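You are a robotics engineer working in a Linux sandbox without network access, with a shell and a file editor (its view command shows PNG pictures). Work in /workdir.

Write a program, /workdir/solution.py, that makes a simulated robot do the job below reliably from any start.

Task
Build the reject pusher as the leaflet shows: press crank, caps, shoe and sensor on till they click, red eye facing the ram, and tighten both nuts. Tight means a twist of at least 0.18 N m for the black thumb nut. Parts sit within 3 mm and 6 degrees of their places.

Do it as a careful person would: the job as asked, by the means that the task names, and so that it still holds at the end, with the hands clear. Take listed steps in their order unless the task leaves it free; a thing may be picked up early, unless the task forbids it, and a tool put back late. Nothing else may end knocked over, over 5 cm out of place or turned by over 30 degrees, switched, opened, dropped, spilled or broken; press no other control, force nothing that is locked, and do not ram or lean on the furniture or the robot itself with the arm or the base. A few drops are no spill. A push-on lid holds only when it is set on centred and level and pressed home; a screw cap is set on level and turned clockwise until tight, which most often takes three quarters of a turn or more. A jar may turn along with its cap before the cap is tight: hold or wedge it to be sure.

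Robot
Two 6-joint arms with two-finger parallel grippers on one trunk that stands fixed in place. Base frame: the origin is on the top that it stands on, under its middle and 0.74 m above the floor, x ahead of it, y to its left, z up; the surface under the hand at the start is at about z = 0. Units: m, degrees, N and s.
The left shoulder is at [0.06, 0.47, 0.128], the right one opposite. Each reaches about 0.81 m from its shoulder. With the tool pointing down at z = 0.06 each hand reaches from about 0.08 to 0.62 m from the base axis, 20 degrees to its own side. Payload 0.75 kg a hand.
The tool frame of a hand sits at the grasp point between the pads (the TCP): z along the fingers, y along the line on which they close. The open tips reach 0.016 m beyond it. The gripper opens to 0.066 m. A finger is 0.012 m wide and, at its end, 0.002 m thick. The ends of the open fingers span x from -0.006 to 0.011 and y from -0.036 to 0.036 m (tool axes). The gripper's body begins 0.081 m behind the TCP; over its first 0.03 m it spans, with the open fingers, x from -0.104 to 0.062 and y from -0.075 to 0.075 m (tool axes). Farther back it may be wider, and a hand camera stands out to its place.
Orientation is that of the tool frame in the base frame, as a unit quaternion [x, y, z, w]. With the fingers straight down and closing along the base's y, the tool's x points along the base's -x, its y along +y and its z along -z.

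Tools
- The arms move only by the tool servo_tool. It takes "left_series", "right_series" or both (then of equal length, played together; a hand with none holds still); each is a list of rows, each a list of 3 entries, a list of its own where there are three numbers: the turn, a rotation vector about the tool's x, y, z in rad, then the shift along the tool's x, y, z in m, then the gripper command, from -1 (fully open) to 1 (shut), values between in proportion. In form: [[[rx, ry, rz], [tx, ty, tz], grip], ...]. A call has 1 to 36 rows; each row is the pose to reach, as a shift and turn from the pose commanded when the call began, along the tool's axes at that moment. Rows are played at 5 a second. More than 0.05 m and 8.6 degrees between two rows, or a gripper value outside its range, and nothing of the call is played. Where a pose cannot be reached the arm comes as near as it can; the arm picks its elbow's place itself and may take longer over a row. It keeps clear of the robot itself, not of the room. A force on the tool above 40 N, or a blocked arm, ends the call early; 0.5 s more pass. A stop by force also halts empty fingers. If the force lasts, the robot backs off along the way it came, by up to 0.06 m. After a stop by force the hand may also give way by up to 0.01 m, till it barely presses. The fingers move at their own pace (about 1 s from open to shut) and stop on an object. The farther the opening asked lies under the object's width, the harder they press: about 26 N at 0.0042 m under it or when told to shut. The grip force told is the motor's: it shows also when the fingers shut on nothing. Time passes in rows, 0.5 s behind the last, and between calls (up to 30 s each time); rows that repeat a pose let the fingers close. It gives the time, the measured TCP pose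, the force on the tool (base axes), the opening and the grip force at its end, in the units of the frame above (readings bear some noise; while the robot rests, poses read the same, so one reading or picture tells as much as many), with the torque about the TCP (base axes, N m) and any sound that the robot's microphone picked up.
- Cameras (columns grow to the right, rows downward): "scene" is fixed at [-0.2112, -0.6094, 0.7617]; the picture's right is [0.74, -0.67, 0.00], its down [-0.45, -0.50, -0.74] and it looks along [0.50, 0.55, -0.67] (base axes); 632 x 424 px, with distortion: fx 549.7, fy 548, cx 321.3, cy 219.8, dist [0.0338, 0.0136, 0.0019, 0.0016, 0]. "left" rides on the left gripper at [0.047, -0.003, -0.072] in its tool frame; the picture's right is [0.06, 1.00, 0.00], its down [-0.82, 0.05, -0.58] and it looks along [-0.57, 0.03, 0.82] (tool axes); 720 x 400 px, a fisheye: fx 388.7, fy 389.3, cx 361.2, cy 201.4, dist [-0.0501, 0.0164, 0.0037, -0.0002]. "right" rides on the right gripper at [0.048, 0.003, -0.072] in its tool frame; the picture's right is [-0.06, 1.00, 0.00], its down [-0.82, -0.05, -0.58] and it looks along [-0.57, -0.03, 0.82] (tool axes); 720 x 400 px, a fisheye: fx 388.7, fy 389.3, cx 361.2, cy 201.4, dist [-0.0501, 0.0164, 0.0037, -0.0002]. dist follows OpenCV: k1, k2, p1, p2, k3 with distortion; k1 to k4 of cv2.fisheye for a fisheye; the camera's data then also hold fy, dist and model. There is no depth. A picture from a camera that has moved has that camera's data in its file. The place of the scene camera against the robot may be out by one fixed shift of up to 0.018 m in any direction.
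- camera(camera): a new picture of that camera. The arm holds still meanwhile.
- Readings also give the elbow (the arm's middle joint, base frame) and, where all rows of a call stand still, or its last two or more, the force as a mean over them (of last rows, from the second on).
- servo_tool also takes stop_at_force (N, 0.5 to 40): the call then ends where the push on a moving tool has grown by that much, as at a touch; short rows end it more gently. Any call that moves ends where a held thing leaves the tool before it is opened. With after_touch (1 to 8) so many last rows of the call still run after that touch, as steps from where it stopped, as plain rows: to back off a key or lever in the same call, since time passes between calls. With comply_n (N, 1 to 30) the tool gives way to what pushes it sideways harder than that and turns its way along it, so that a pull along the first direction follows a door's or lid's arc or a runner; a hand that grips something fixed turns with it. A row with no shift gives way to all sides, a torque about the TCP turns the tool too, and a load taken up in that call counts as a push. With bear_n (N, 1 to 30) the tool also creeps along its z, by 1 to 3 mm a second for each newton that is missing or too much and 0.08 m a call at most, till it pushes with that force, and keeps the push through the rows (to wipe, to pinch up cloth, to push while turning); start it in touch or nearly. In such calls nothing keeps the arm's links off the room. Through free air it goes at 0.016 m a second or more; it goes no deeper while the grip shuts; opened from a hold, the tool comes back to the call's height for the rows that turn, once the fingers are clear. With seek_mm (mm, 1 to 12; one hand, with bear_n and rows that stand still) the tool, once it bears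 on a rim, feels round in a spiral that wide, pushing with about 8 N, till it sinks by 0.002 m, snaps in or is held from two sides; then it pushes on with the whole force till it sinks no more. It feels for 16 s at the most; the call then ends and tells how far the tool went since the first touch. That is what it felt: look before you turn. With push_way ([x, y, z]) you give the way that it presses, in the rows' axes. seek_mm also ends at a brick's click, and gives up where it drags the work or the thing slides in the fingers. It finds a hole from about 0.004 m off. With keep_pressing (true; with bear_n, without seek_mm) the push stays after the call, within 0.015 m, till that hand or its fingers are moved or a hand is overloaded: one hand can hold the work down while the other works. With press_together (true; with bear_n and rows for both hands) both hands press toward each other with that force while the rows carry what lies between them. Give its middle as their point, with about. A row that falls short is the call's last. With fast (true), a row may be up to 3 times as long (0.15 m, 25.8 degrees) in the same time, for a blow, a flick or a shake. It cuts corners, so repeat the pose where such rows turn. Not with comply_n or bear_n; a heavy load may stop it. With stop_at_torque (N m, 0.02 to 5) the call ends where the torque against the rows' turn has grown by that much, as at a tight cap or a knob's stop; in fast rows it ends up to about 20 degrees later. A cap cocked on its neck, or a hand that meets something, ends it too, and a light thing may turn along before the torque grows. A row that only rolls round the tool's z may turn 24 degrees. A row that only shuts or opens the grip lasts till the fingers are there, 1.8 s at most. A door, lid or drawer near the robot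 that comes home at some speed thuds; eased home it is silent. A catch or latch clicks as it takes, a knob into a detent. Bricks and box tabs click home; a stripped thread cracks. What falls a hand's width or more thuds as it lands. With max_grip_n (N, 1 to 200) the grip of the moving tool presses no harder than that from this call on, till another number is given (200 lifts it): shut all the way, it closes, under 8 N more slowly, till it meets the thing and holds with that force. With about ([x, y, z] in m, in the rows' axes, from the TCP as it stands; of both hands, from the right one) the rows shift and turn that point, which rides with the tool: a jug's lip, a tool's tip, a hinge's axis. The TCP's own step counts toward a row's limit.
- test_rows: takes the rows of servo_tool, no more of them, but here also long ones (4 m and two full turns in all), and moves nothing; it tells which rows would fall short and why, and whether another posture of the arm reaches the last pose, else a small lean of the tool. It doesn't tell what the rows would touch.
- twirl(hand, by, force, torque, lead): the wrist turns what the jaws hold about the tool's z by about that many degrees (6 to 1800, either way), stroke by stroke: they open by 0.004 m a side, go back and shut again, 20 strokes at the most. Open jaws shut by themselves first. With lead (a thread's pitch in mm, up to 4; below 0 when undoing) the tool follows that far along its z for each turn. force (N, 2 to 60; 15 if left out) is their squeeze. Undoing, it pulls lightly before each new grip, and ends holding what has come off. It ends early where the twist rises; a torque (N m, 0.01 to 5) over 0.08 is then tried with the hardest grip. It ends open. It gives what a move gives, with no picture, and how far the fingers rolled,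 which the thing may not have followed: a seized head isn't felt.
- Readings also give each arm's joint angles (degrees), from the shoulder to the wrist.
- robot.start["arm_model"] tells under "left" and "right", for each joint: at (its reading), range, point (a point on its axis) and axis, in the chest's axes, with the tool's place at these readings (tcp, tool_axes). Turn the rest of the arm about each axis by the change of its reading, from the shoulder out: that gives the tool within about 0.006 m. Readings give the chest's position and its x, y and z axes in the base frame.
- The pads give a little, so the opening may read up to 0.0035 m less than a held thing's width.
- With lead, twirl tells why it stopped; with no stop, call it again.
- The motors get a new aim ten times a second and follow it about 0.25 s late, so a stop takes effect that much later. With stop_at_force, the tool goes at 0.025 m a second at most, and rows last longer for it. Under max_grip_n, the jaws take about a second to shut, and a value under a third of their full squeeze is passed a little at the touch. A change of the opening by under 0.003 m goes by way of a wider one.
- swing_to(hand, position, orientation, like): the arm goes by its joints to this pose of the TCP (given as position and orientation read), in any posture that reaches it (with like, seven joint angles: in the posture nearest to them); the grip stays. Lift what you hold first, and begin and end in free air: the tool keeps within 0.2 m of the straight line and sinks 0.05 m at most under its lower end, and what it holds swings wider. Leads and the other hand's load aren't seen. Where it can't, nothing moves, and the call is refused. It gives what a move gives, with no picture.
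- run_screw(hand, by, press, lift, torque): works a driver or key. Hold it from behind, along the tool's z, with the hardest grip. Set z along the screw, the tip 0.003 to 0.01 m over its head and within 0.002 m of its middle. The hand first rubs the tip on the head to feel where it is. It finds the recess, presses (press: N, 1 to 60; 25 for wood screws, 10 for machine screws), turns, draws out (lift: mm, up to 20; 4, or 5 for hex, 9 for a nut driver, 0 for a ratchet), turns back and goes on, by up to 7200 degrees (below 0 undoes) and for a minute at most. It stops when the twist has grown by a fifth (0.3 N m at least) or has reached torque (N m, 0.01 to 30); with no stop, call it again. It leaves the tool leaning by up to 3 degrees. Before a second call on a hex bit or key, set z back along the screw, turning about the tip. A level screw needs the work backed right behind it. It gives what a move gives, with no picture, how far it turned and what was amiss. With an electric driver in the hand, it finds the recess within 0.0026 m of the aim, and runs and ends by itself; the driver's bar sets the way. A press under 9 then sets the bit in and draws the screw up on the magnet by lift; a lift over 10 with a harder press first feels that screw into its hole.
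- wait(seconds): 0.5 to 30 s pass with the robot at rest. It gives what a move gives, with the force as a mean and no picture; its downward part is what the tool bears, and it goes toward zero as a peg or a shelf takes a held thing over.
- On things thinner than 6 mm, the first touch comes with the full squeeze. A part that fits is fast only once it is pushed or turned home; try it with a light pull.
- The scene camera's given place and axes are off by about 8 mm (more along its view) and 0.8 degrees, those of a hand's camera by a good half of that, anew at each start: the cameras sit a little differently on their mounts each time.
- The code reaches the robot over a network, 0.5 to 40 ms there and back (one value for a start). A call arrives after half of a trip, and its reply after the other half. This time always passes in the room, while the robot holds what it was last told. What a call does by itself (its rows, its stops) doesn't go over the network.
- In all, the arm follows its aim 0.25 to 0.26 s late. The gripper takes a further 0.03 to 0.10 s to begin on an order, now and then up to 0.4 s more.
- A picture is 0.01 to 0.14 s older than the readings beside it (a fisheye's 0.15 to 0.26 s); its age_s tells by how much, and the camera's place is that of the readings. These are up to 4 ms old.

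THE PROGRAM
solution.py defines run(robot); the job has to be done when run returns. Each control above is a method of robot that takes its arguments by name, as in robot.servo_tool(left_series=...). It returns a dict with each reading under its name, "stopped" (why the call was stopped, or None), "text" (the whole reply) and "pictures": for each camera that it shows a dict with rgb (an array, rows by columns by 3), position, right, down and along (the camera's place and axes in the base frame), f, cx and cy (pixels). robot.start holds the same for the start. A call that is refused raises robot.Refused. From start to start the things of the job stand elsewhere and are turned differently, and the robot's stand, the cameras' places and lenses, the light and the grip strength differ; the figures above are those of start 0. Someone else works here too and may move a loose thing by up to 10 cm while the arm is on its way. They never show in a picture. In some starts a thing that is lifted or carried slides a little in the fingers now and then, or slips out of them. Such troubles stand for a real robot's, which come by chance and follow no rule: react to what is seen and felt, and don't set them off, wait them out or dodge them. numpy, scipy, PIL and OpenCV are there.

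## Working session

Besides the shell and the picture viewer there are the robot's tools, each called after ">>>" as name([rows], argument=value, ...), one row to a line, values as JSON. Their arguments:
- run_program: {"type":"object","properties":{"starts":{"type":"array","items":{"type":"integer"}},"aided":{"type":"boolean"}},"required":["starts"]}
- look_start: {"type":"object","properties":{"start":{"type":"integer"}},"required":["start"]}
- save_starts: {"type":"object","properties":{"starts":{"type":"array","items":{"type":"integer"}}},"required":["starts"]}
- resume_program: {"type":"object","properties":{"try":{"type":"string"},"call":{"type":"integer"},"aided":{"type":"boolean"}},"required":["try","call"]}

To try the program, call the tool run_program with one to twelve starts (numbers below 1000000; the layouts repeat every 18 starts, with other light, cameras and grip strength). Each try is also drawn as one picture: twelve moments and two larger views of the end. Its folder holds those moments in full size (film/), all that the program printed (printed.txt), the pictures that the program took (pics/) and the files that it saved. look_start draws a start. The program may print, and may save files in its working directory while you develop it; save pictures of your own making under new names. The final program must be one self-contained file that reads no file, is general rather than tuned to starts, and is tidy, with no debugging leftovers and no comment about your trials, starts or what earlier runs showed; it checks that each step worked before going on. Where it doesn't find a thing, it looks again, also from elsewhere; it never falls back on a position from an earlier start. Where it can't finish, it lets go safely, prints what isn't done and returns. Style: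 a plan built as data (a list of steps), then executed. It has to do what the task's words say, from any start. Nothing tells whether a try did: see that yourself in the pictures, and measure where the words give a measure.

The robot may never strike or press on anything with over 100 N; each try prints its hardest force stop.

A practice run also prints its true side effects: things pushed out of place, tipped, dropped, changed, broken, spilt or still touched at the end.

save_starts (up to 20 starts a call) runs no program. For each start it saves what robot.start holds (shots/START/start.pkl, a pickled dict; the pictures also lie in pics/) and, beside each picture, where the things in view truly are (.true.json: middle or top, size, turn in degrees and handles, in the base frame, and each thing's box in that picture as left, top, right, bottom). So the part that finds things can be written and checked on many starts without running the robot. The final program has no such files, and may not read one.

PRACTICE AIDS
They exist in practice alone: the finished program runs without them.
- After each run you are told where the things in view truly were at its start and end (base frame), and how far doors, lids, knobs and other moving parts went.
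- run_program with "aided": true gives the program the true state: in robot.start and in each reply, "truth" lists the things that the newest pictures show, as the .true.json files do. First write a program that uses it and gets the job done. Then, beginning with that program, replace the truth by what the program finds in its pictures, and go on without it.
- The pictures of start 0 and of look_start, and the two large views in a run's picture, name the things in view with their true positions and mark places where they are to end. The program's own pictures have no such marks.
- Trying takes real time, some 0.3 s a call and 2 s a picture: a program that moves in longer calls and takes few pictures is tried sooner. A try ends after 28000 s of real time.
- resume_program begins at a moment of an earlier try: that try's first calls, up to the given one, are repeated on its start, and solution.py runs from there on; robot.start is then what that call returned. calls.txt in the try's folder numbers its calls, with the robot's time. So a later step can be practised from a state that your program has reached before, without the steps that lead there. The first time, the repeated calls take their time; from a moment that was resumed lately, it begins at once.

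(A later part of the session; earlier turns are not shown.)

>>> run_program(starts=[0], aided=true)

```text
start 0: the program ran to its end; ended at 10 s after 607 calls; force stops 0; side effects: none; picture: runs/027_start0/film.png
truly, at the start (base frame, m): pusher base with its motor middle [0.269, 0.033, 0.034], turned -88.0 degrees; green ram middle [0.109, 0.065, 0.018], turned 118.0 degrees; purple link middle [0.304, 0.274, 0.019], turned -90.0 degrees; white bridge middle [0.117, -0.091, 0.005], turned -14.0 degrees; pink crank disc middle [0.116, 0.207, 0.014], turned -122.0 degrees; yellow pin cap middle [0.163, -0.266, 0.007], turned -100.0 degrees; yellow pin cap middle [0.182, -0.311, 0.015], turned -156.0 degrees; black thumb nut middle [0.44, -0.316, 0.008], turned 43.0 degrees; black thumb nut middle [0.333, -0.421, 0.008], turned -17.0 degrees; pink pusher shoe middle [0.355, -0.284, 0.017], turned 80.0 degrees; blue sensor middle [0.461, 0.298, 0.016], turned 47.0 degrees; right parts board of the reject pusher middle [0.263, -0.246, 0.004], turned -90.0 degrees; leaflet middle [0.528, -0.041, 0.133], turned -82.0 degrees; left parts board of the reject pusher middle [0.264, 0.322, 0.008], turned -90.0 degrees
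truly, at the end (base frame, m): pusher base with its motor middle [0.269, 0.033, 0.034], turned -88.0 degrees; green ram middle [0.109, 0.065, 0.018], turned 118.0 degrees; purple link middle [0.304, 0.274, 0.019], turned -90.0 degrees; white bridge middle [0.117, -0.091, 0.005], turned -14.0 degrees; pink crank disc middle [0.116, 0.207, 0.014], turned -122.0 degrees; yellow pin cap middle [0.163, -0.266, 0.007], turned -100.0 degrees; yellow pin cap middle [0.182, -0.311, 0.015], turned -156.0 degrees; black thumb nut middle [0.44, -0.316, 0.008], turned 43.0 degrees; black thumb nut middle [0.333, -0.421, 0.008], turned -17.0 degrees; pink pusher shoe middle [0.355, -0.284, 0.017], turned 80.0 degrees; blue sensor middle [0.461, 0.298, 0.016], turned 47.0 degrees; right parts board of the reject pusher middle [0.263, -0.246, 0.004], turned -90.0 degrees; left parts board of the reject pusher middle [0.264, 0.322, 0.008], turned -90.0 degrees; leaflet middle [0.528, -0.041, 0.133], turned -82.0 degrees
0 0.036 0:135b 15:120b 30:110b 37:105b 45:100b 53:95b 60:90b
0 0.066 0:135b 15:120b 30:110b 37:105b 45:100b 53:95b 60:90b
30 0.036 0:130b 15:115b 30:110b 37:105b 45:100b 53:95b 60:90b
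30 0.066 0:130b 15:115b 30:110b 37:105b 45:100b 53:95b 60:90b
60 0.036 0:135b 15:120b 30:110b 37:105b 45:105b 53:100b 60:95b
60 0.066 0:135b 15:120b 30:110b 37:105b 45:105b 53:100b 60:95b
```

```bash
cd /workdir && ls && wc -l src/*.py && cat mk.sh && cat sum.sh
```

```text
__pycache__
base_poses.pkl
comp.py
dbg.py
dev.py
dev0.py
devlib.py
dims.py
drift.py
ed.py
exp1.py
exp2.py
exp3.py
exp4.py
exp5.py
exp6.py
exp7.py
held.py
idt.py
kin0.py
lg.sh
lib0.py
m_base.py
m_fing.py
m_kin.py
m_parts.py
m_parts2.py
mk.sh
mo.py
mont.py
moved.py
mv.py
nuts.py
pics
rank.py
rec.py
rel.py
runs
seat.py
shots
show_truth.py
sim.py
slidet.py
solution.py
src
src_v020
src_v025
st.py
start0
stock.py
sum.sh
surv.py
t.py
t2.py
truthlib.py
v
   99 src/10_head.py
  130 src/20_shapes.py
   93 src/30_models.py
   84 src/35_parts.py
  272 src/40_view.py
  174 src/45_find.py
  278 src/50_arm.py
  224 src/60_plan.py
  198 src/70_bench.py
  241 src/80_work.py
  113 src/90_plan.py
 1906 total
#!/bin/bash
# mk.sh [state.pkl] : dev build
cd /workdir; cat src/*.py devlib.py > solution.py
[ -n "$1" ] && python -c "print('RESUME=%r'%open('$1','rb').read().hex())" >> solution.py
[ -n "$EXTRA" ] && echo "$EXTRA" >> solution.py
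python -m py_compile solution.py && date
#!/bin/bash
# sum.sh 023 : one short line per step
for d in /workdir/runs/$1*; do echo; echo -n "== ${d##*/}:"; grep -E "STEP|PRINT|UNSETTLED|CRASH|HOOK|END|lowered|pick " $d/log.txt | sed -E 's/; the commanded pose is now the measured one//' | awk -F'[][|]' '
/STEP/{split($5,a," "); printf " |%s@%s", a[2], $2; next} /lowered/{printf "."; next} / pick /{split($5,a," "); printf " %s", toupper(substr(a[2],1,1)); next} /UNSETTLED/{printf "u"; next} /END/{printf " END %s", $3; next} {printf "\n      !![%s %s]%s ", $2, $4, substr($5,1,120)}'; done; echo
```

```bash
cd /workdir && cat src/50_arm.py
```

```text
# ---------------------------------------------------------------- the arms

OPEN = 0.066
DOWN = pose(np.diag([-1.0, 1, -1]))
ELBOW, FOREARM, WRIST = np.array([0.05955, 0, 0.3]), 0.3, 0.1997
JOINT_AXES = (Z, Y, Y, Z, Y, Z)
JOINT_LINKS = (0 * Z, ELBOW, FOREARM * Z, 0 * Z, 0 * Z, WRIST * Z)
JOINT_RANGES = np.array([[-150, -18, 42, -80, 12, -168], [150, 64, 152, 80, 121, 168]]) * DEG
STIFFNESS = np.array([160, 250, 320, 50, 100, 15])              # N m per radian
SLACK = np.array([0.15, 0.35, 0.48, 0.11, 0.25, 0.17]) * DEG    # how far friction holds a joint back
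SAG = np.array([0, 0, 0.42, 0, 0, 0]) * DEG                     # how far weight pulls it
SHOULDER_SLACK, SHOULDER_SAG = 1.7 * DEG, 2.8 * DEG             # more of both for each metre of reach


class Arm:
    """One arm. Its poses are true ones: the readings, mended by the joint offsets found by sight."""

    def __init__(self, robot, side):
        self.robot, self.side = robot, side
        self.sign = 1 if side == 'left' else -1
        self.shoulder = np.array([0.06, 0.47 * self.sign, 0.128])
        self.mount = pose(Rotation.from_euler('ZYZ', [176.56 * self.sign, 35.09, -90.03], True).as_matrix(),
                          [0.0475, -0.0028 * self.sign, -0.07205])
        self.offsets = np.zeros(6)
        self.slack, self.sag = SLACK.copy(), SAG.copy()
        self.grip = -1.0
        self.gains = np.ones(3)
        self.home = shift([0.34, 0.39 * self.sign, 0.25]) @ DOWN
        self.load = None  # the shape that the hand holds, and its pose in the tool frame
        self.clicked = False
        self.in_doubt = False  # whether the robot has altered what was commanded
        self.note(robot.start)
        self.command = self.joints

    def note(self, reply):
        self.reply = reply
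        for sound in re.findall('snap|click|pop', reply['text'].partition('heard:')[2]):
            self.clicked = sound != 'pop'
        self.joints = self.solve(pose(Rotation.from_quat(self.reading('orientation')).as_matrix(),
                                      self.reading('position')))
        return reply

    def reading(self, name):
        return self.reply[f'{self.side}_{name}']

    def find_camera(self):
        """Learns the camera's colour cast, and its place from where it shows the fingers."""
        view = View(self.picture(), self.mount)
        colours = view.rgb[(view.rgb.min(2) > 40) & (view.rgb.max(2) < 240)]
        self.gains = 1 / np.median(colours / colours.mean(1, keepdims=True), 0)
        guesses = [shift(self.mount[:3, 2] * depth * MM) for depth in range(-15, 16, 3)]
        found = hunt(fingers(round(self.gap / MM)), guesses, view, 45, leeway(0.35, 4), belief=pose())
        if found.score < 0.5:
            raise Setback(f'the {self.side} camera does not show the fingers clearly')
        self.mount = inverse(found.at) @ self.mount

    def frames(self, joints):
        """Each joint's frame, and last that of the tool."""
        frames = [shift(self.shoulder)]
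        for axis, link, angle in zip(JOINT_AXES, JOINT_LINKS, joints):
            frames.append(frames[-1] @ turn(axis * angle) @ shift(link))
        return frames

    def forward(self, joints):
        return self.frames(joints)[-1]

    def solve(self, tool):
        wrist = tool[:3, 3] - tool[:3, 2] * WRIST - self.shoulder
        upper, kink = norm(ELBOW), np.arctan2(ELBOW[0], ELBOW[2])
        bend = np.arccos(np.clip((wrist @ wrist - upper ** 2 - FOREARM ** 2) / (2 * upper * FOREARM), -1, 1))
        lean = (np.arctan2(norm(wrist[:2]), wrist[2])
                - np.arctan2(FOREARM * np.sin(bend), upper + FOREARM * np.cos(bend)))
        hand = turn(-Y * (lean + bend)) @ turn(-Z * heading(wrist)) @ tool
        return np.array([heading(wrist), lean - kink, bend + kink, heading(hand[:2, 2]),
                         np.arccos(np.clip(hand[2, 2], -1, 1)), np.arctan2(hand[2, 1], -hand[2, 0])])

    def nearest(self, tool):
        """The allowed joint angles that come nearest to a pose."""
        return np.clip(self.solve(tool), *JOINT_RANGES)

    def berth(self, tool):
        """How far the forearm stays from the mast between the shoulders."""
        foot, reach = self.shoulder[:2], (tool[:3, 3] - tool[:3, 2] * WRIST - self.shoulder)[:2]
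        return norm(foot + reach * np.clip(-foot @ reach / (reach @ reach), 0, 1)) - 0.068

    def strain(self, tool):
        """How awkward a pose is for the arm; infinite where it is out of reach."""
        joints = self.solve(tool)
        spare = np.minimum(joints - JOINT_RANGES[0], JOINT_RANGES[1] - joints)
        if spare.min() < 0 or self.berth(tool) < 0.012:
            return np.inf
        return np.sum(ramp(spare, 15 * DEG, 0) ** 2) + 0.03 * joints[5] ** 2

    def rates(self):
        """How the tool turns and shifts with each joint (6 x 6)."""
        *frames, tool = self.frames(self.joints + self.offsets)
        axes = np.array([frame[:3, :3] @ axis for frame, axis in zip(frames, JOINT_AXES)])
        return np.c_[axes, np.cross(axes, tool[:3, 3] - np.array(frames)[:, :3, 3])].T

    @property
    def tool(self):
        return self.forward(self.joints + self.offsets)

    def reset(self, tool):
        """Swings to a pose in free air, which leaves no doubt about what is commanded."""
        joints = self.solve(tool) - self.offsets
        self.command, self.in_doubt = joints + self.lead(joints, np.zeros(6)), False
        aim = self.forward(self.command)
        self.note(self.robot.swing_to(hand=self.side, position=aim[:3, 3].tolist(),
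                                      orientation=Rotation.from_matrix(aim[:3, :3]).as_quat().tolist(),
                                      like=self.reading('joint angles')))

    def shies(self, tools, gap):
        """Whether the robot would refuse these poses, give or take a little, as too near the arm's own foot."""
        inward = (self.shoulder - np.array(tools)[:, :3, 3]) * [1, 1, 0]
        if norm(inward, axis=1).min() > 0.22:
            return False
        back = inverse(self.forward(self.command))
        rows = [untwist(back @ self.forward(self.solve(shift((way - Z) * 4 * MM) @ tool) - self.offsets))
                for way, tool in zip(unit(inward), tools)]
        rows = rows[::-(len(rows) // 36 + 1)][::-1]
        try:
            verdict = self.robot.test_rows(**self.series(rows, grip_for(gap)))['text']
        except self.robot.Refused:
            return True
        return "robot's body" in verdict or 'no clear posture' in verdict

    def lead(self, joints, ways):
        """How far the command has to be ahead of joints that move these ways (-1 to 1 each)."""
        lead = ways * self.slack - self.sag
        reach = norm((self.frames(joints)[3][:3, 3] - self.shoulder)[:2])
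        lead[1] += (ways[1] * SHOULDER_SLACK - SHOULDER_SAG) * reach
        return lead

    def series(self, rows, grip):
        return {f'{self.side}_series': [[row[:3], row[3:], grip] for row in np.round(rows, 7).tolist()]}

    def send(self, rows, command, **options):
        """Plays rows, each a turn and a shift, that end at these commanded joint angles."""
        reply = self.note(self.robot.servo_tool(**self.series(rows, self.grip), **options))
        self.command = self.joints if reply['stopped'] else command
        short = 'out of reach' in reply['text']
        self.in_doubt |= short
        if reply['stopped'] or short and not np.allclose(rows, 0, atol=1e-6):
            raise Setback(reply['stopped'] or f'the {self.side} arm fell short')

    def play(self, commands):
        """Sends commanded joint angles as rows."""
        steps = [self.command]
        for command in commands:
            change = untwist(inverse(self.forward(steps[-1])) @ self.forward(command))
            count = int(max(norm(change[:3]) / (8 * DEG), norm(change[3:]) / 0.046)) + 1
            steps += list(np.linspace(steps[-1], command, count + 1)[1:])
        for first in range(1, len(steps), 36):
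            back, batch = inverse(self.forward(self.command)), steps[first:first + 36]
            self.send([untwist(back @ self.forward(step)) for step in batch], batch[-1])

    def roll(self, by, **options):
        """Turns the last joint alone; clockwise as seen from above where the angle is positive."""
        angles = np.linspace(0, by, int(abs(by) / (22 * DEG)) + 2)
        rows = [[0, 0, angle, 0, 0, 0] for angle in [*angles[1:], by]]
        self.send(rows, self.command + by * np.eye(6)[5], **options)

    def follow(self, path, free=True):
        """Moves through true joint angles. In free air, learns from where the joints come to rest."""
        before = self.joints
        ways, commands = np.zeros(6), []
        for joints in np.array(path) - self.offsets:
            ways = np.clip(ways + (joints - before) / (0.1 * SLACK), -1, 1)
            commands.append(joints + self.lead(joints, ways))
            before = joints
        self.play(commands + commands[-1:] * 2)
        if free and 'leant on' in self.reply['text']:
            raise Setback(f'the {self.side} arm touched something')
        if free and self.in_doubt:
            self.reset(self.forward(path[-1]))
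        elif free:
            short = np.clip(before - self.joints, -0.5 * DEG, 0.5 * DEG) * (np.abs(ways) > 0.9)
            self.sag -= 0.12 * short
            self.slack = np.clip(self.slack + 0.08 * ways * short, 0.3 * SLACK, 2 * SLACK)

    def line(self, start, goal, pace):
        """Joint angles along a straight line that starts and ends gently."""
        change = untwist(inverse(start) @ goal)
        count = int(1.5 * max(norm(change[:3]) / (6 * DEG), norm(change[3:]) / pace)) + 1
        return [self.nearest(start @ twist(change * share)) for share in eased(count)]

    def glide(self, goal, pace=0.012, free=True):
        self.follow(self.line(self.tool, goal, pace), free)

    def settle(self, goal, within, points=(PAD,)):
        """Moves to a pose and mends it till these points of the tool are about that near their places.

        Each move ends a little off by chance, so less is asked each time. Tells whether it got there.
        """
        for count in range(9):
            miss = norm((carry(goal, points) - carry(self.tool, points)) * [1, 1, 0.6], axis=1).max()
            askew = norm(untwist(inverse(goal) @ self.tool)[:3])
            if max(miss / within, askew / DEG) < 1 + 0.2 * count:
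                return True
            if count > 1 and miss > 5 * MM:
                break
            self.glide(goal)
        return False

    def lower(self, goal):
        """Goes down toward a pose till something clicks, in steps so short that it only rests on what it meets."""
        self.clicked, stalls = False, 0
        while stalls < 2 and not self.clicked and (height := self.tool[2, 3]) > goal[2, 3] + 0.6 * MM:
            self.glide(shift(Z * max(height - goal[2, 3] - 3 * MM, 0)) @ goal, 2 * MM, free=False)
            stalls = stalls + 1 if height - self.tool[2, 3] < 1 * MM else 0

    def push(self, force):
        """Bears straight down with about that force on what the tool already touches."""
        rates = self.rates()
        ways = np.clip(np.linalg.solve(rates, np.r_[0 * Z, -Z]) * 5, -1, 1) * (force > 0)
        full = self.joints + self.lead(self.joints, ways) + rates[3:].T @ (-force * Z) / STIFFNESS
        self.play(list(np.linspace(self.command, full, 4)[1:]) + [full] * 2)

    def press(self):
        """Bears down harder and harder till something clicks, and eases off again."""
        for force in (12, 18, 18, 24):
            self.push(force)
            if self.clicked:
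                break
        self.push(3)

    @property
    def gap(self):
        return self.reading('gripper_width')

    def set_fingers(self, gap):
        self.grip = grip_for(gap)
        self.play([self.command] * 2)

    def release(self, gap):
        """Stops bearing down, so that the hand does not sink, and opens the fingers."""
        self.push(0)
        self.set_fingers(gap)

    def sweep(self, stops):
        """Joint angles from each set to the next, starting and ending gently."""
        path = []
        for start, goal in pairwise(stops):
            change = untwist(inverse(self.forward(start)) @ self.forward(goal))
            rows = max(norm(change[3:]) / 0.04, norm(change[:3]) / (8 * DEG), np.abs(goal - start).max() / (12 * DEG))
            path += [start + (goal - start) * share for share in eased(int(1.5 * rows + 0.99))]
        return path or stops[-1:]

    @property
    def carried(self):
        """The load as a list of solids."""
        return [(self.load[0], self.tool @ self.load[1])] if self.load else []

    def picture(self):
        return self.robot.camera(camera=self.side)['pictures'][self.side]

    def look(self):
        view = View(self.picture(), self.tool @ self.mount, self.gains)
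        view.block(hand(self.tool, self.gap)[:2])
        return view


def grip_for(gap):
    return float(np.clip(1 - 2 * gap / OPEN, -1, 1))


def hand(tool, gap):
    """The solids of a hand at a pose and an opening."""
    gap = round(gap / MM)
    return [(fingers(gap), tool), (knuckles(gap), tool), (PALM, tool)]


def eased(count):
    shares = np.arange(1, count + 1) / count
    return shares * shares * (3 - 2 * shares)
```

```bash
cd /workdir && cat src/60_plan.py src/70_bench.py
```

```text
# ---------------------------------------------------------------- planning grips and paths

HALF_WIDTH = 0.59        # the hands stay within the robot's own width
CRUISE = 0.09            # fingertips and loads travel above this height
STEEPEST = 56 * DEG      # the most that a hand may tilt near the table
STEADY_ELBOW = 57 * DEG  # with its elbow bent less, an arm moves less exactly


class Room:
    """The solids that a hand and its load have to keep clear of, less what they may be grazed by."""

    def __init__(self, solids, graze=0.0):
        self.graze = graze
        self.solids = [(shape, inverse(at), carry(at, shape.points)) for shape, at in solids]
        self.boxes = np.array([(points.min(0), points.max(0)) for _, _, points in self.solids]).reshape(-1, 2, 3)

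    def gap(self, shape, at):
        """How near a solid comes to the others, the table or the sides; 0.02 at the most."""
        points = carry(at, shape.points)
        low, high = points.min(0) - 0.02, points.max(0) + 0.02
        least = min(0.02, points[:, 2].min(), HALF_WIDTH - np.abs(points[:, 1]).max())
        for k in np.flatnonzero(np.all((self.boxes[:, 0] < high) & (self.boxes[:, 1] > low), 1)):
            if least < 0:
                break
            other, into, edges = self.solids[k]
            edges = edges[np.all((edges > low) & (edges < high), 1)]
            least = min(least, self.graze + other.gap(carry(into, points)).min(),
                        self.graze + shape.gap(carry(inverse(at), edges)).min(initial=1))
        return least

    def fits(self, tool, opening, margin):
        """Whether a hand has room; its bulky parts need more than its fingertips."""
        return all(self.gap(*solid) >= margin + more
                   for solid, more in zip(hand(tool, opening)[::-1], (7 * MM, 3 * MM, 0)))

    def free_spots(self):
        """Points of the bare table, and how much room there is around each for the fingers and the palm."""
        spots = np.array(list(product(np.arange(0.06, 0.47, 0.025), np.arange(-0.45, 0.46, 0.025), [0])))
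        low, high = [np.min([shape.gap(carry(into, spots + height * Z)) for shape, into, _ in self.solids], 0)
                     for height in (0.005, 0.13)]
        return spots[low > 0.03], np.minimum(low, high - 0.06)[low > 0.03]


@dataclass
class Move:
    """How a part gets from where it lies to a target."""
    arm: Arm
    grip: Grip
    opening: float
    target: np.ndarray = None
    seat: np.ndarray = None  # the target in the base's frame, where it is the part's seat


def drawn_back(shape, grip, by):
    """The grip moved back along the fingers, till their tips are that far clear of the part around them."""
    points = carry(inverse(grip.at), shape.points)
    return grip.at @ shift(Z * (points[np.abs(points[:, 0]) < 0.022, 2].min() - 0.016 - by))


def slant(tool):
    """The cost of a hand's tilt."""
    return (np.arccos(min(-tool[2, 2], 1)) / (25 * DEG)) ** 2 if -tool[2, 2] > np.cos(STEEPEST) else np.inf


def effort(arm, shape, grip, at):
    """How awkward it is to take or leave a part at a pose; infinite where the arm can't."""
    tool = at @ grip.at
    if slant(tool) == np.inf or (strain := arm.strain(tool)) == np.inf:
        return np.inf
    strains = strain, arm.strain(at @ drawn_back(shape, grip, 6 * MM)), arm.strain(shift(0.026 * Z) @ tool)
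    return 0.5 * max(strains) + slant(tool)


def has_room(room, shape, grip, at, opening, margin):
    """Whether the hand can come in at that opening and close."""
    tools = [at @ grip.at, at @ drawn_back(shape, grip, -4 * MM), at @ drawn_back(shape, grip, 12 * MM)]
    return (all(room.fits(tool, opening, margin) for tool in tools)
            and all(room.fits(tools[0], gap, margin) for gap in (grip.width, (grip.width + opening) / 2)))


def ways_to_take(arms, room, part, at, shunned=()):
    """The moves that can pick a part up, as yet without targets, each with its cost; the cheapest first."""
    found = []
    options = [(effort(arm, part.shape, grip, at) + grip.cost
                + sum(ramp(norm(untwist(inverse(grip.at) @ bad.at)), 0.7, 0) for bad in shunned), arm, grip)
               for arm, grip in product(arms, part.grips)]
    for cost, arm, grip in sorted(options, key=lambda option: option[0]):
        if cost == np.inf or len(found) >= 150:
            break
        for more, margin, price in ((20, 2.4, 0), (20, 0.6, 0.3), (10, 2.4, 0.5), (8, 0.6, 1.2)):
            opening = min(OPEN, grip.width + more * MM)
            if (has_room(room, part.shape, grip, at, opening, margin * MM)
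                    and not arm.shies([at @ drawn_back(part.shape, grip, 0.025), at @ grip.at], opening)):
                found.append((cost + price, Move(arm, grip, opening)))
                break
    return sorted(found, key=lambda option: option[0])


def way_to_seat(takes, room, part, base, nearest):
    """The cheapest of the moves that can bring the part to its seat, if any can."""
    options = []
    for (cost, move), twin in product(takes, part.twins):
        seat = part.seat @ turn(Z * twin * DEG)
        steady = move.arm is nearest or move.arm.solve(base @ seat @ move.grip.at)[2] > STEADY_ELBOW
        if steady and not move.grip.spare:
            looks_away = (seat @ move.grip.at)[:2, 0] @ -seat[:2, 3] / 0.25
            options.append((cost + looks_away + 1.5 * effort(move.arm, part.shape, move.grip, base @ seat), move, seat))
    options = sorted((option for option in options if option[0] < np.inf), key=lambda option: option[0])
    for margin, (_, move, seat) in product((2 * MM, 0.6 * MM), options[:200]):
        if has_room(room, part.shape, move.grip, base @ seat, min(OPEN, move.grip.width + 7 * MM), margin):
            return Move(move.arm, move.grip, move.opening, base @ seat, seat)
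    return None


def laying(part, grip, up):
    """The pose in which a grip can leave the part on a bare table to settle with that side up, if there is one."""
    back = -grip.at[:3, 2]
    up = max((carry(turn(Z * twin * DEG), up) for twin in part.twins), key=back.dot)
    tip = np.clip(between(up, back) - 30 * DEG, 0, part.topple)
    if between(up, back) - tip > STEEPEST:
        return None
    at = part.shape.laid(carry(turn(unit(swing(up, back)) * tip), up), 0, 0 * Z)
    return at if has_room(Room([]), part.shape, grip, at, min(OPEN, grip.width + 0.02), 0.3 * MM) else None


def way_to_spot(takes, room, part, up, taker, near, leads_on=bool):
    """A move that sets the part down with that side up, where the next arm can take it by a grip that leads on."""
    spots, around = room.free_spots()
    reach = norm(spots[:, :2] - taker.shoulder[:2], axis=1)
    prices = (25 * np.maximum(np.abs(reach - 0.39) - 0.08, 0) + 2 * np.abs(norm(spots - near, axis=1) - 0.05)
              + 1.5 * ramp(around, part.shape.radius + 0.04, 0.03) + ramp(spots[:, 0], 0.14, 0.06))
    layings = [(cost, move, at) for cost, move in takes if (at := laying(part, move.grip, up)) is not None]
    layings.sort(key=lambda option: option[0] + slant(option[2] @ option[1].grip.at))
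    options = []
    for (cost, move, at), yaw in product(layings[:12], ALL_ROUND[::2]):
        foot, at = move.arm.shoulder * [1, 1, 0], turn(Z * yaw * DEG) @ at
        radii = np.round(norm(spots - foot, axis=1) / 0.02) * 0.02
        for radius in set(radii[radii < 0.7]):
            total = cost + effort(move.arm, part.shape, move.grip, shift(foot + radius * X) @ at)
            options += [(total + prices[k], move, at, spots[k]) for k in np.flatnonzero(radii == radius)
                        if total < np.inf]

    @cache
    def is_sequel(grip):
        if up[2] > 0.99:
            return leads_on(grip)
        upright = laying(part, grip, Z)
        return upright is not None and slant(upright @ grip.at) < 3.5

    for _, move, at, spot in sorted(options, key=lambda option: option[0])[:2500]:
        target = shift(spot) @ turn(Z * heading(spot - move.arm.shoulder)) @ at

        def works(arm, grip, most, margin):
            return (effort(arm, part.shape, grip, target) < most
                    and has_room(room, part.shape, grip, target, min(OPEN, grip.width + 0.02), margin))

        if (room.gap(part.shape, shift(0.012 * Z) @ target) > 0.011 and works(move.arm, move.grip, np.inf, 0.3 * MM)
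                and any(works(taker, grip, 3.8, 1.5 * MM) for grip in filter(is_sequel, part.grips))):
            return Move(move.arm, move.grip, move.opening, target)
    return None


def way_through(arm, room, goal):
    """Joint angles that take the hand and its load over everything to a pose."""
    def solids(joints):
        tool = arm.forward(joints)
        return hand(tool, arm.gap) + ([(arm.load[0], tool @ arm.load[1])] if arm.load else [])

    def gap(joints):
        return min(arm.berth(arm.forward(joints)), *[room.gap(*solid) for solid in solids(joints)])

    def raised(joints, height):
        for _ in range(2):
            lowest = min(carry(at, shape.points)[:, 2].min() for shape, at in solids(joints))
            joints = arm.nearest(shift(Z * max(height - lowest, 0)) @ arm.forward(joints))
        return joints

    def is_clear(joints, needed):
        """Near either end of the way, no more room is asked than there is at that end."""
        here = arm.forward(joints)[:3, 3]
        return gap(joints) >= min(needed, *[min(there, 0.7 * there) - 1 * MM + 0.2 * max(norm(here - point) - 0.05, 0)
                                            for there, point in ends])

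    start, end = arm.joints + arm.offsets, arm.nearest(goal)
    ends = [(gap(joints), arm.forward(joints)[:3, 3]) for joints in (start, end)]
    home = arm.solve(arm.home)
    first, last = [np.r_[joints[0], home[1:5], joints[5]] for joints in (start, end)]
    at_home = [np.r_[home[:5], joints[5]] for joints in (start, end)]
    detours = [], [first], [last], [first, last], at_home, [first, *at_home], [*at_home, last]
    for wary, needed, via, height in product((True, False), (0.012, 0.004), detours, (CRUISE, 0.16, 0)):
        path = arm.sweep([start, raised(start, height), *via, raised(end, height), end])
        if (all(is_clear(joints, needed) for joints in path)
                and not (wary and arm.shies([arm.forward(joints) for joints in path], arm.gap))):
            return path
    raise Setback(f'the {arm.side} arm has no free way')


def viewpoints(arm, room, point, distance, count, variety):
    """Tool poses from which the camera sees a point from well apart, in an easy order. Each variety gives others."""
    def is_hidden(tool):
        eye = (tool @ arm.mount)[:3, 3]
        return any(shape.hides(carry(into, eye), carry(into, [point + 0.03 * unit(eye - point)]))
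                   for shape, into, _ in room.solids)

    aim, dice = turn(-Y * 19 * DEG)[:3, 2], np.random.default_rng(variety)
    options = []
    for yaw, pitch, roll, farther in product(ALL_ROUND, (-15, 0, -30, 20), (0, -22, 22), (0, 0.05, 0.11)):
        axes = turn(Z * yaw * DEG) @ turn(Y * pitch * DEG) @ turn(X * roll * DEG) @ DOWN
        tool = shift(point) @ axes @ shift(-arm.mount[:3, 3] - aim * (distance + farther))
        cost = 0.3 * arm.strain(tool) + abs(pitch + 15) / 60 + abs(roll) / 90 + farther * 10
        if cost < np.inf and tool[2, 3] > 0.075:
            options.append((cost + dice.uniform(0, 0.3 * variety), tool, axes[:3, :3] @ aim))
    chosen = []
    while options and len(chosen) < count:
        options.sort(key=lambda option: -option[0] - sum(4 * ramp(option[2] @ ray, 0.72, 1) for _, _, ray in chosen))
        while options:
            option = options.pop()
            if room.fits(option[1], OPEN, 0.012) and not is_hidden(option[1]) and not arm.shies([option[1]], OPEN):
                chosen.append(option)
                break
    tools = sorted((tool for _, tool, _ in chosen), key=lambda tool: arm.solve(tool)[5])
    return tools[::-1] if arm.joints[5] > 0 else tools


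# ---------------------------------------------------------------- knowing the bench

# Where the left hand looks round from (x, y), and its headings there; the right one mirrors it.
LOOKOUTS = {(0.34, 0.39): (-60, 15), (0.28, 0.20): (100, 60, 15, -30, -85, -140, -175, -210), (0.18, 0.15): (-195, -50)}


@dataclass(eq=False)
class Loose:
    """Where a loose thing was last seen."""
    shape: Shape
    at: np.ndarray


class Bench:
    """The arms, and what they have seen of the things on the table."""

    def __init__(self, robot):
        self.arms = [Arm(robot, 'left'), Arm(robot, 'right')]
        self.stand = [(MAST, pose())] + [(ARM_FOOT, shift(arm.shoulder * [1, 1, 0])) for arm in self.arms]
        self.leaflet, self.boards, self.base = [], [], None
        self.loose, self.mistaken = [], []
        self.mounted = ()     # the names of the parts that sit in their places
        self.threaded = None  # the nut that is on its stud but not yet tight
        self.free_run = 0.0   # how far that nut may still be spun without care
        self.stale = True     # whether the table has to be looked over
        self.surveys = 0
        self.retries = 0      # of the step in hand

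    def assembly(self, but=None):
        if self.base is None:
            return []
        parts = [part for part in (*map(PARTS.get, self.mounted), self.threaded) if part not in (None, but)]
        return [(BASE, self.base), (MOTOR, self.base)] + [(part.shape, self.base @ part.seat) for part in parts]

    def things(self, but=None):
        return self.assembly(but) + [(item.shape, item.at) for item in self.loose if item is not but]

    def room(self, but=None, graze=0.0):
        boards = [(BOARD, board.at) for board in self.boards]
        return Room(self.stand + self.leaflet + boards + self.things(but), graze)

    def nearest_arm(self, point):
        return min(self.arms, key=lambda arm: norm(point - arm.shoulder))

    def park(self, arm):
        if norm(arm.tool[:3, 3] - arm.home[:3, 3]) > 0.06:
            arm.follow(way_through(arm, self.room(), arm.home))

    def go(self, arm, goal):
        """Takes a hand to a pose, with the other one out of its way."""
        self.park(self.arms[arm is self.arms[0]])
        arm.follow(way_through(arm, self.room(), goal))

    def shoot(self, arm, tool):
        """A picture from a pose, with its arm and that arm's joint readings."""
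        self.go(arm, tool)
        view = arm.look()
        view.block(arm.carried)
        return arm, arm.joints, view

    def look_round(self):
        """Pictures of the whole table, from other places than the time before."""
        height, aside = ((0.25, 0), (0.22, -20), (0.27, 15))[self.surveys % 3]
        self.surveys += 1
        return [self.shoot(arm, shift([x, y * arm.sign, height]) @ turn(Z * (yaw + aside) * arm.sign * DEG) @ DOWN)
                for arm in self.arms for (x, y), yaws in LOOKOUTS.items() for yaw in yaws]

    def look_at(self, arm, point, distance, count):
        return [self.shoot(arm, tool) for tool in viewpoints(arm, self.room(), point, distance, count, self.retries)]

    def calibrate(self, shots):
        """Finds the joint offsets and the base's pose with which all pictures of the base agree."""
        sights = []
        for arm, joints, view in shots:
            if share_shown(BASE, self.base, view) > 0.45 and (found := sight_base(BASE, self.base, view)).score > 0.42:
                spread = np.linalg.inv(found.firmness / 9 + leeway(9, 50)) + np.linalg.inv(leeway(0.15, 0.5))
                weights = np.linalg.cholesky(np.linalg.inv(spread)).T
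                sights.append((arm, joints, arm.mount @ inverse(view.place) @ found.at, weights))
        if any(sum(sight[0] is arm for sight in sights) < 2 for arm in self.arms):
            raise Setback('the base was seen too seldom')

        def unpack(values):
            return dict(zip(self.arms, values[3:].reshape(2, 6))), self.base @ twist([0, 0, *values[:3], 0])

        def misses(values):
            offsets, base = unpack(values)
            return np.concatenate([values[3:] / (3 * DEG)] + [
                weights @ untwist(inverse(base) @ arm.forward(joints + offsets[arm]) @ seen)
                for arm, joints, seen, weights in sights])

        start = np.r_[0, 0, 0, self.arms[0].offsets, self.arms[1].offsets]
        offsets, self.base = unpack(least_squares(misses, start, loss='soft_l1', x_scale=0.03, ftol=1e-5).x)
        for arm, joints, view in shots:
            arm.offsets = offsets[arm]
            view.place = arm.forward(joints + arm.offsets) @ arm.mount

    def search(self, shape, views, count):
        """The likeliest poses of so many things of a shape: on the table, or else on the base."""
        over_base = self.base[:2, 3] + [[-0.16], [0.16]]
        found, chosen = [], []
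        for area, floor in ((TABLE, 0.004), (over_base, 0.02), (over_base, 0.05)):
            places = spots(shape, views, 16 if area is TABLE else 4, area=area, floor=floor)
            for rests, spot in (*product(([Z], shape.rests), places[:count + 3]), *product([[Z]], places[count + 3:])):
                result = identify(shape, spot[:3, 3], views, 12, self.things(), heading(spot[:3, 0]), rests)
                middle = carry(result.at, shape.middle)
                result.score *= 0.6 ** sum(item.shape is shape and norm(carry(item.at, shape.middle) - middle) < 0.02
                                           for item in self.mistaken)
                found.append((result.score, middle, result.at))
                chosen = []
                for score, middle, at in sorted(found, key=lambda item: -item[0]):
                    if score > 0.25 and all(norm(middle - other) > 1.3 * shape.radius for _, other, _ in chosen):
                        chosen.append((score, middle, at))
                weakest = chosen[count - 1][0] if len(chosen) >= count else 0
                if weakest > 0.62:
                    break
            if weakest > 0.5:
                break
        return [at for _, _, at in chosen[:count]]

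    def take_stock(self, views):
        """Finds the boards and the parts that still lie loose."""
        for view in views:
            view.block(self.stand + self.leaflet + self.assembly()[2:])
        self.loose = []
        self.boards = [Loose(BOARD, at) for at in find_boards(views)]
        wanted = Counter(part.shape for part in PARTS.values())
        wanted -= Counter(shape for shape, _ in self.assembly() + self.arms[0].carried + self.arms[1].carried)
        for shape, count in wanted.items():
            self.loose += [Loose(shape, at) for at in self.search(shape, views, count)]

    def survey(self, calibrate=False):
        shots = self.look_round()
        self.base = find_base(built(self.mounted), [view for *_, view in shots])
        if calibrate:
            self.calibrate(shots)
        self.leaflet = [find_leaflet([view for *_, view in shots])]
        for arm in self.arms[::-1]:
            shots += self.look_at(arm, carry(self.base, 0.035 * Z), 0.2, 4)
        if calibrate:
            self.calibrate(shots)
        self.take_stock([view for *_, view in shots])
        self.stale = False

    def inspect(self, item):
        """Looks at a loose part from near by, to learn just how it and its neighbours lie."""
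        shape = item.shape
        middle = carry(item.at, shape.middle)
        foot = np.r_[middle[:2], max(carry(item.at, shape.points)[:, 2].min(), 0)]
        arm = self.nearest_arm(middle)
        views = [view for *_, view in self.look_at(arm, middle, 0.135 + 0.6 * shape.radius, 3)]
        near = [(other, at) for other, at in self.things(item) if norm(at[:3, 3] - middle) < other.radius + 0.12]
        found = identify(shape, foot, views, 30, near, heading(item.at[:3, 0]))
        if found.score < 0.4:
            self.mistaken.append(item)
            raise Lost('it is not where it was seen')
        item.at = found.at
        for other in self.loose + self.boards:
            if other is not item and norm(other.at[:3, 3] - middle) < other.shape.radius + 0.08:
                found = fit(other.shape, other.at, views, leeway(1, 3), 16, [(shape, item.at)])
                if found.score > 0.5 and found.count > 50:
                    other.at = found.at

    def sight_load(self, arm):
        """Takes a picture, and mends the pose of what the hand holds."""
        view = arm.look()
        for shape, at in arm.carried:
            slid = leeway([0.5, 2.5, 0.5], [1.2, 0.5, 1.2], arm.load[1])
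            tipped = [arm.tool @ turned(arm.load[1], Y * angle * DEG, PAD) for angle in (-8, -4, 4, 8)]
            found = refit(shape, at, view, leeway(0.25, 0.5), 24, if_moved=slid, guesses=tipped)
            if found.score < 0.2:
                raise Setback('it cannot be made out in the hand')
            arm.load = shape, inverse(arm.tool) @ found.at
        return view

    def mend_base(self, view, in_the_way):
        found = refit(built(self.mounted), self.base, view, leeway(0.3, 3), 45, in_the_way + [(MOTOR, self.base)])
        if found.score < 0.36:
            raise Lost('the base is not where it was seen')
        self.base = found.at

    def sight(self, arm):
        """Takes a picture, and mends the poses of the load and the base."""
        view = self.sight_load(arm)
        self.mend_base(view, arm.carried)

    def measure(self, arm, part):
        """Looks from two sides at a part on or just over its seat. Gives its fit in the base's frame."""
        point = carry(self.base @ part.seat, part.shape.middle)
        views = [view for *_, view in self.look_at(arm, point, 0.14 + 0.6 * part.shape.radius, 2)]
        for view in views:
            self.mend_base(view, [(part.shape, self.base @ part.seat)])
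            view.place = inverse(self.base) @ view.place
        guesses = [shift(Z * height) @ part.seat @ turn(Z * yaw * DEG)
                   for height in np.arange(0, part.entry, 4 * MM) for yaw in {0, 180} - set(part.twins[1:])]
        return max((fit(part.shape, at, views, leeway(1, 3), 12, [(built(self.mounted), pose())]) for at in guesses),
                   key=lambda found: found.score * (1 if part.twins[1:] else 1 + marked(part.shape, found.at, views)))
```

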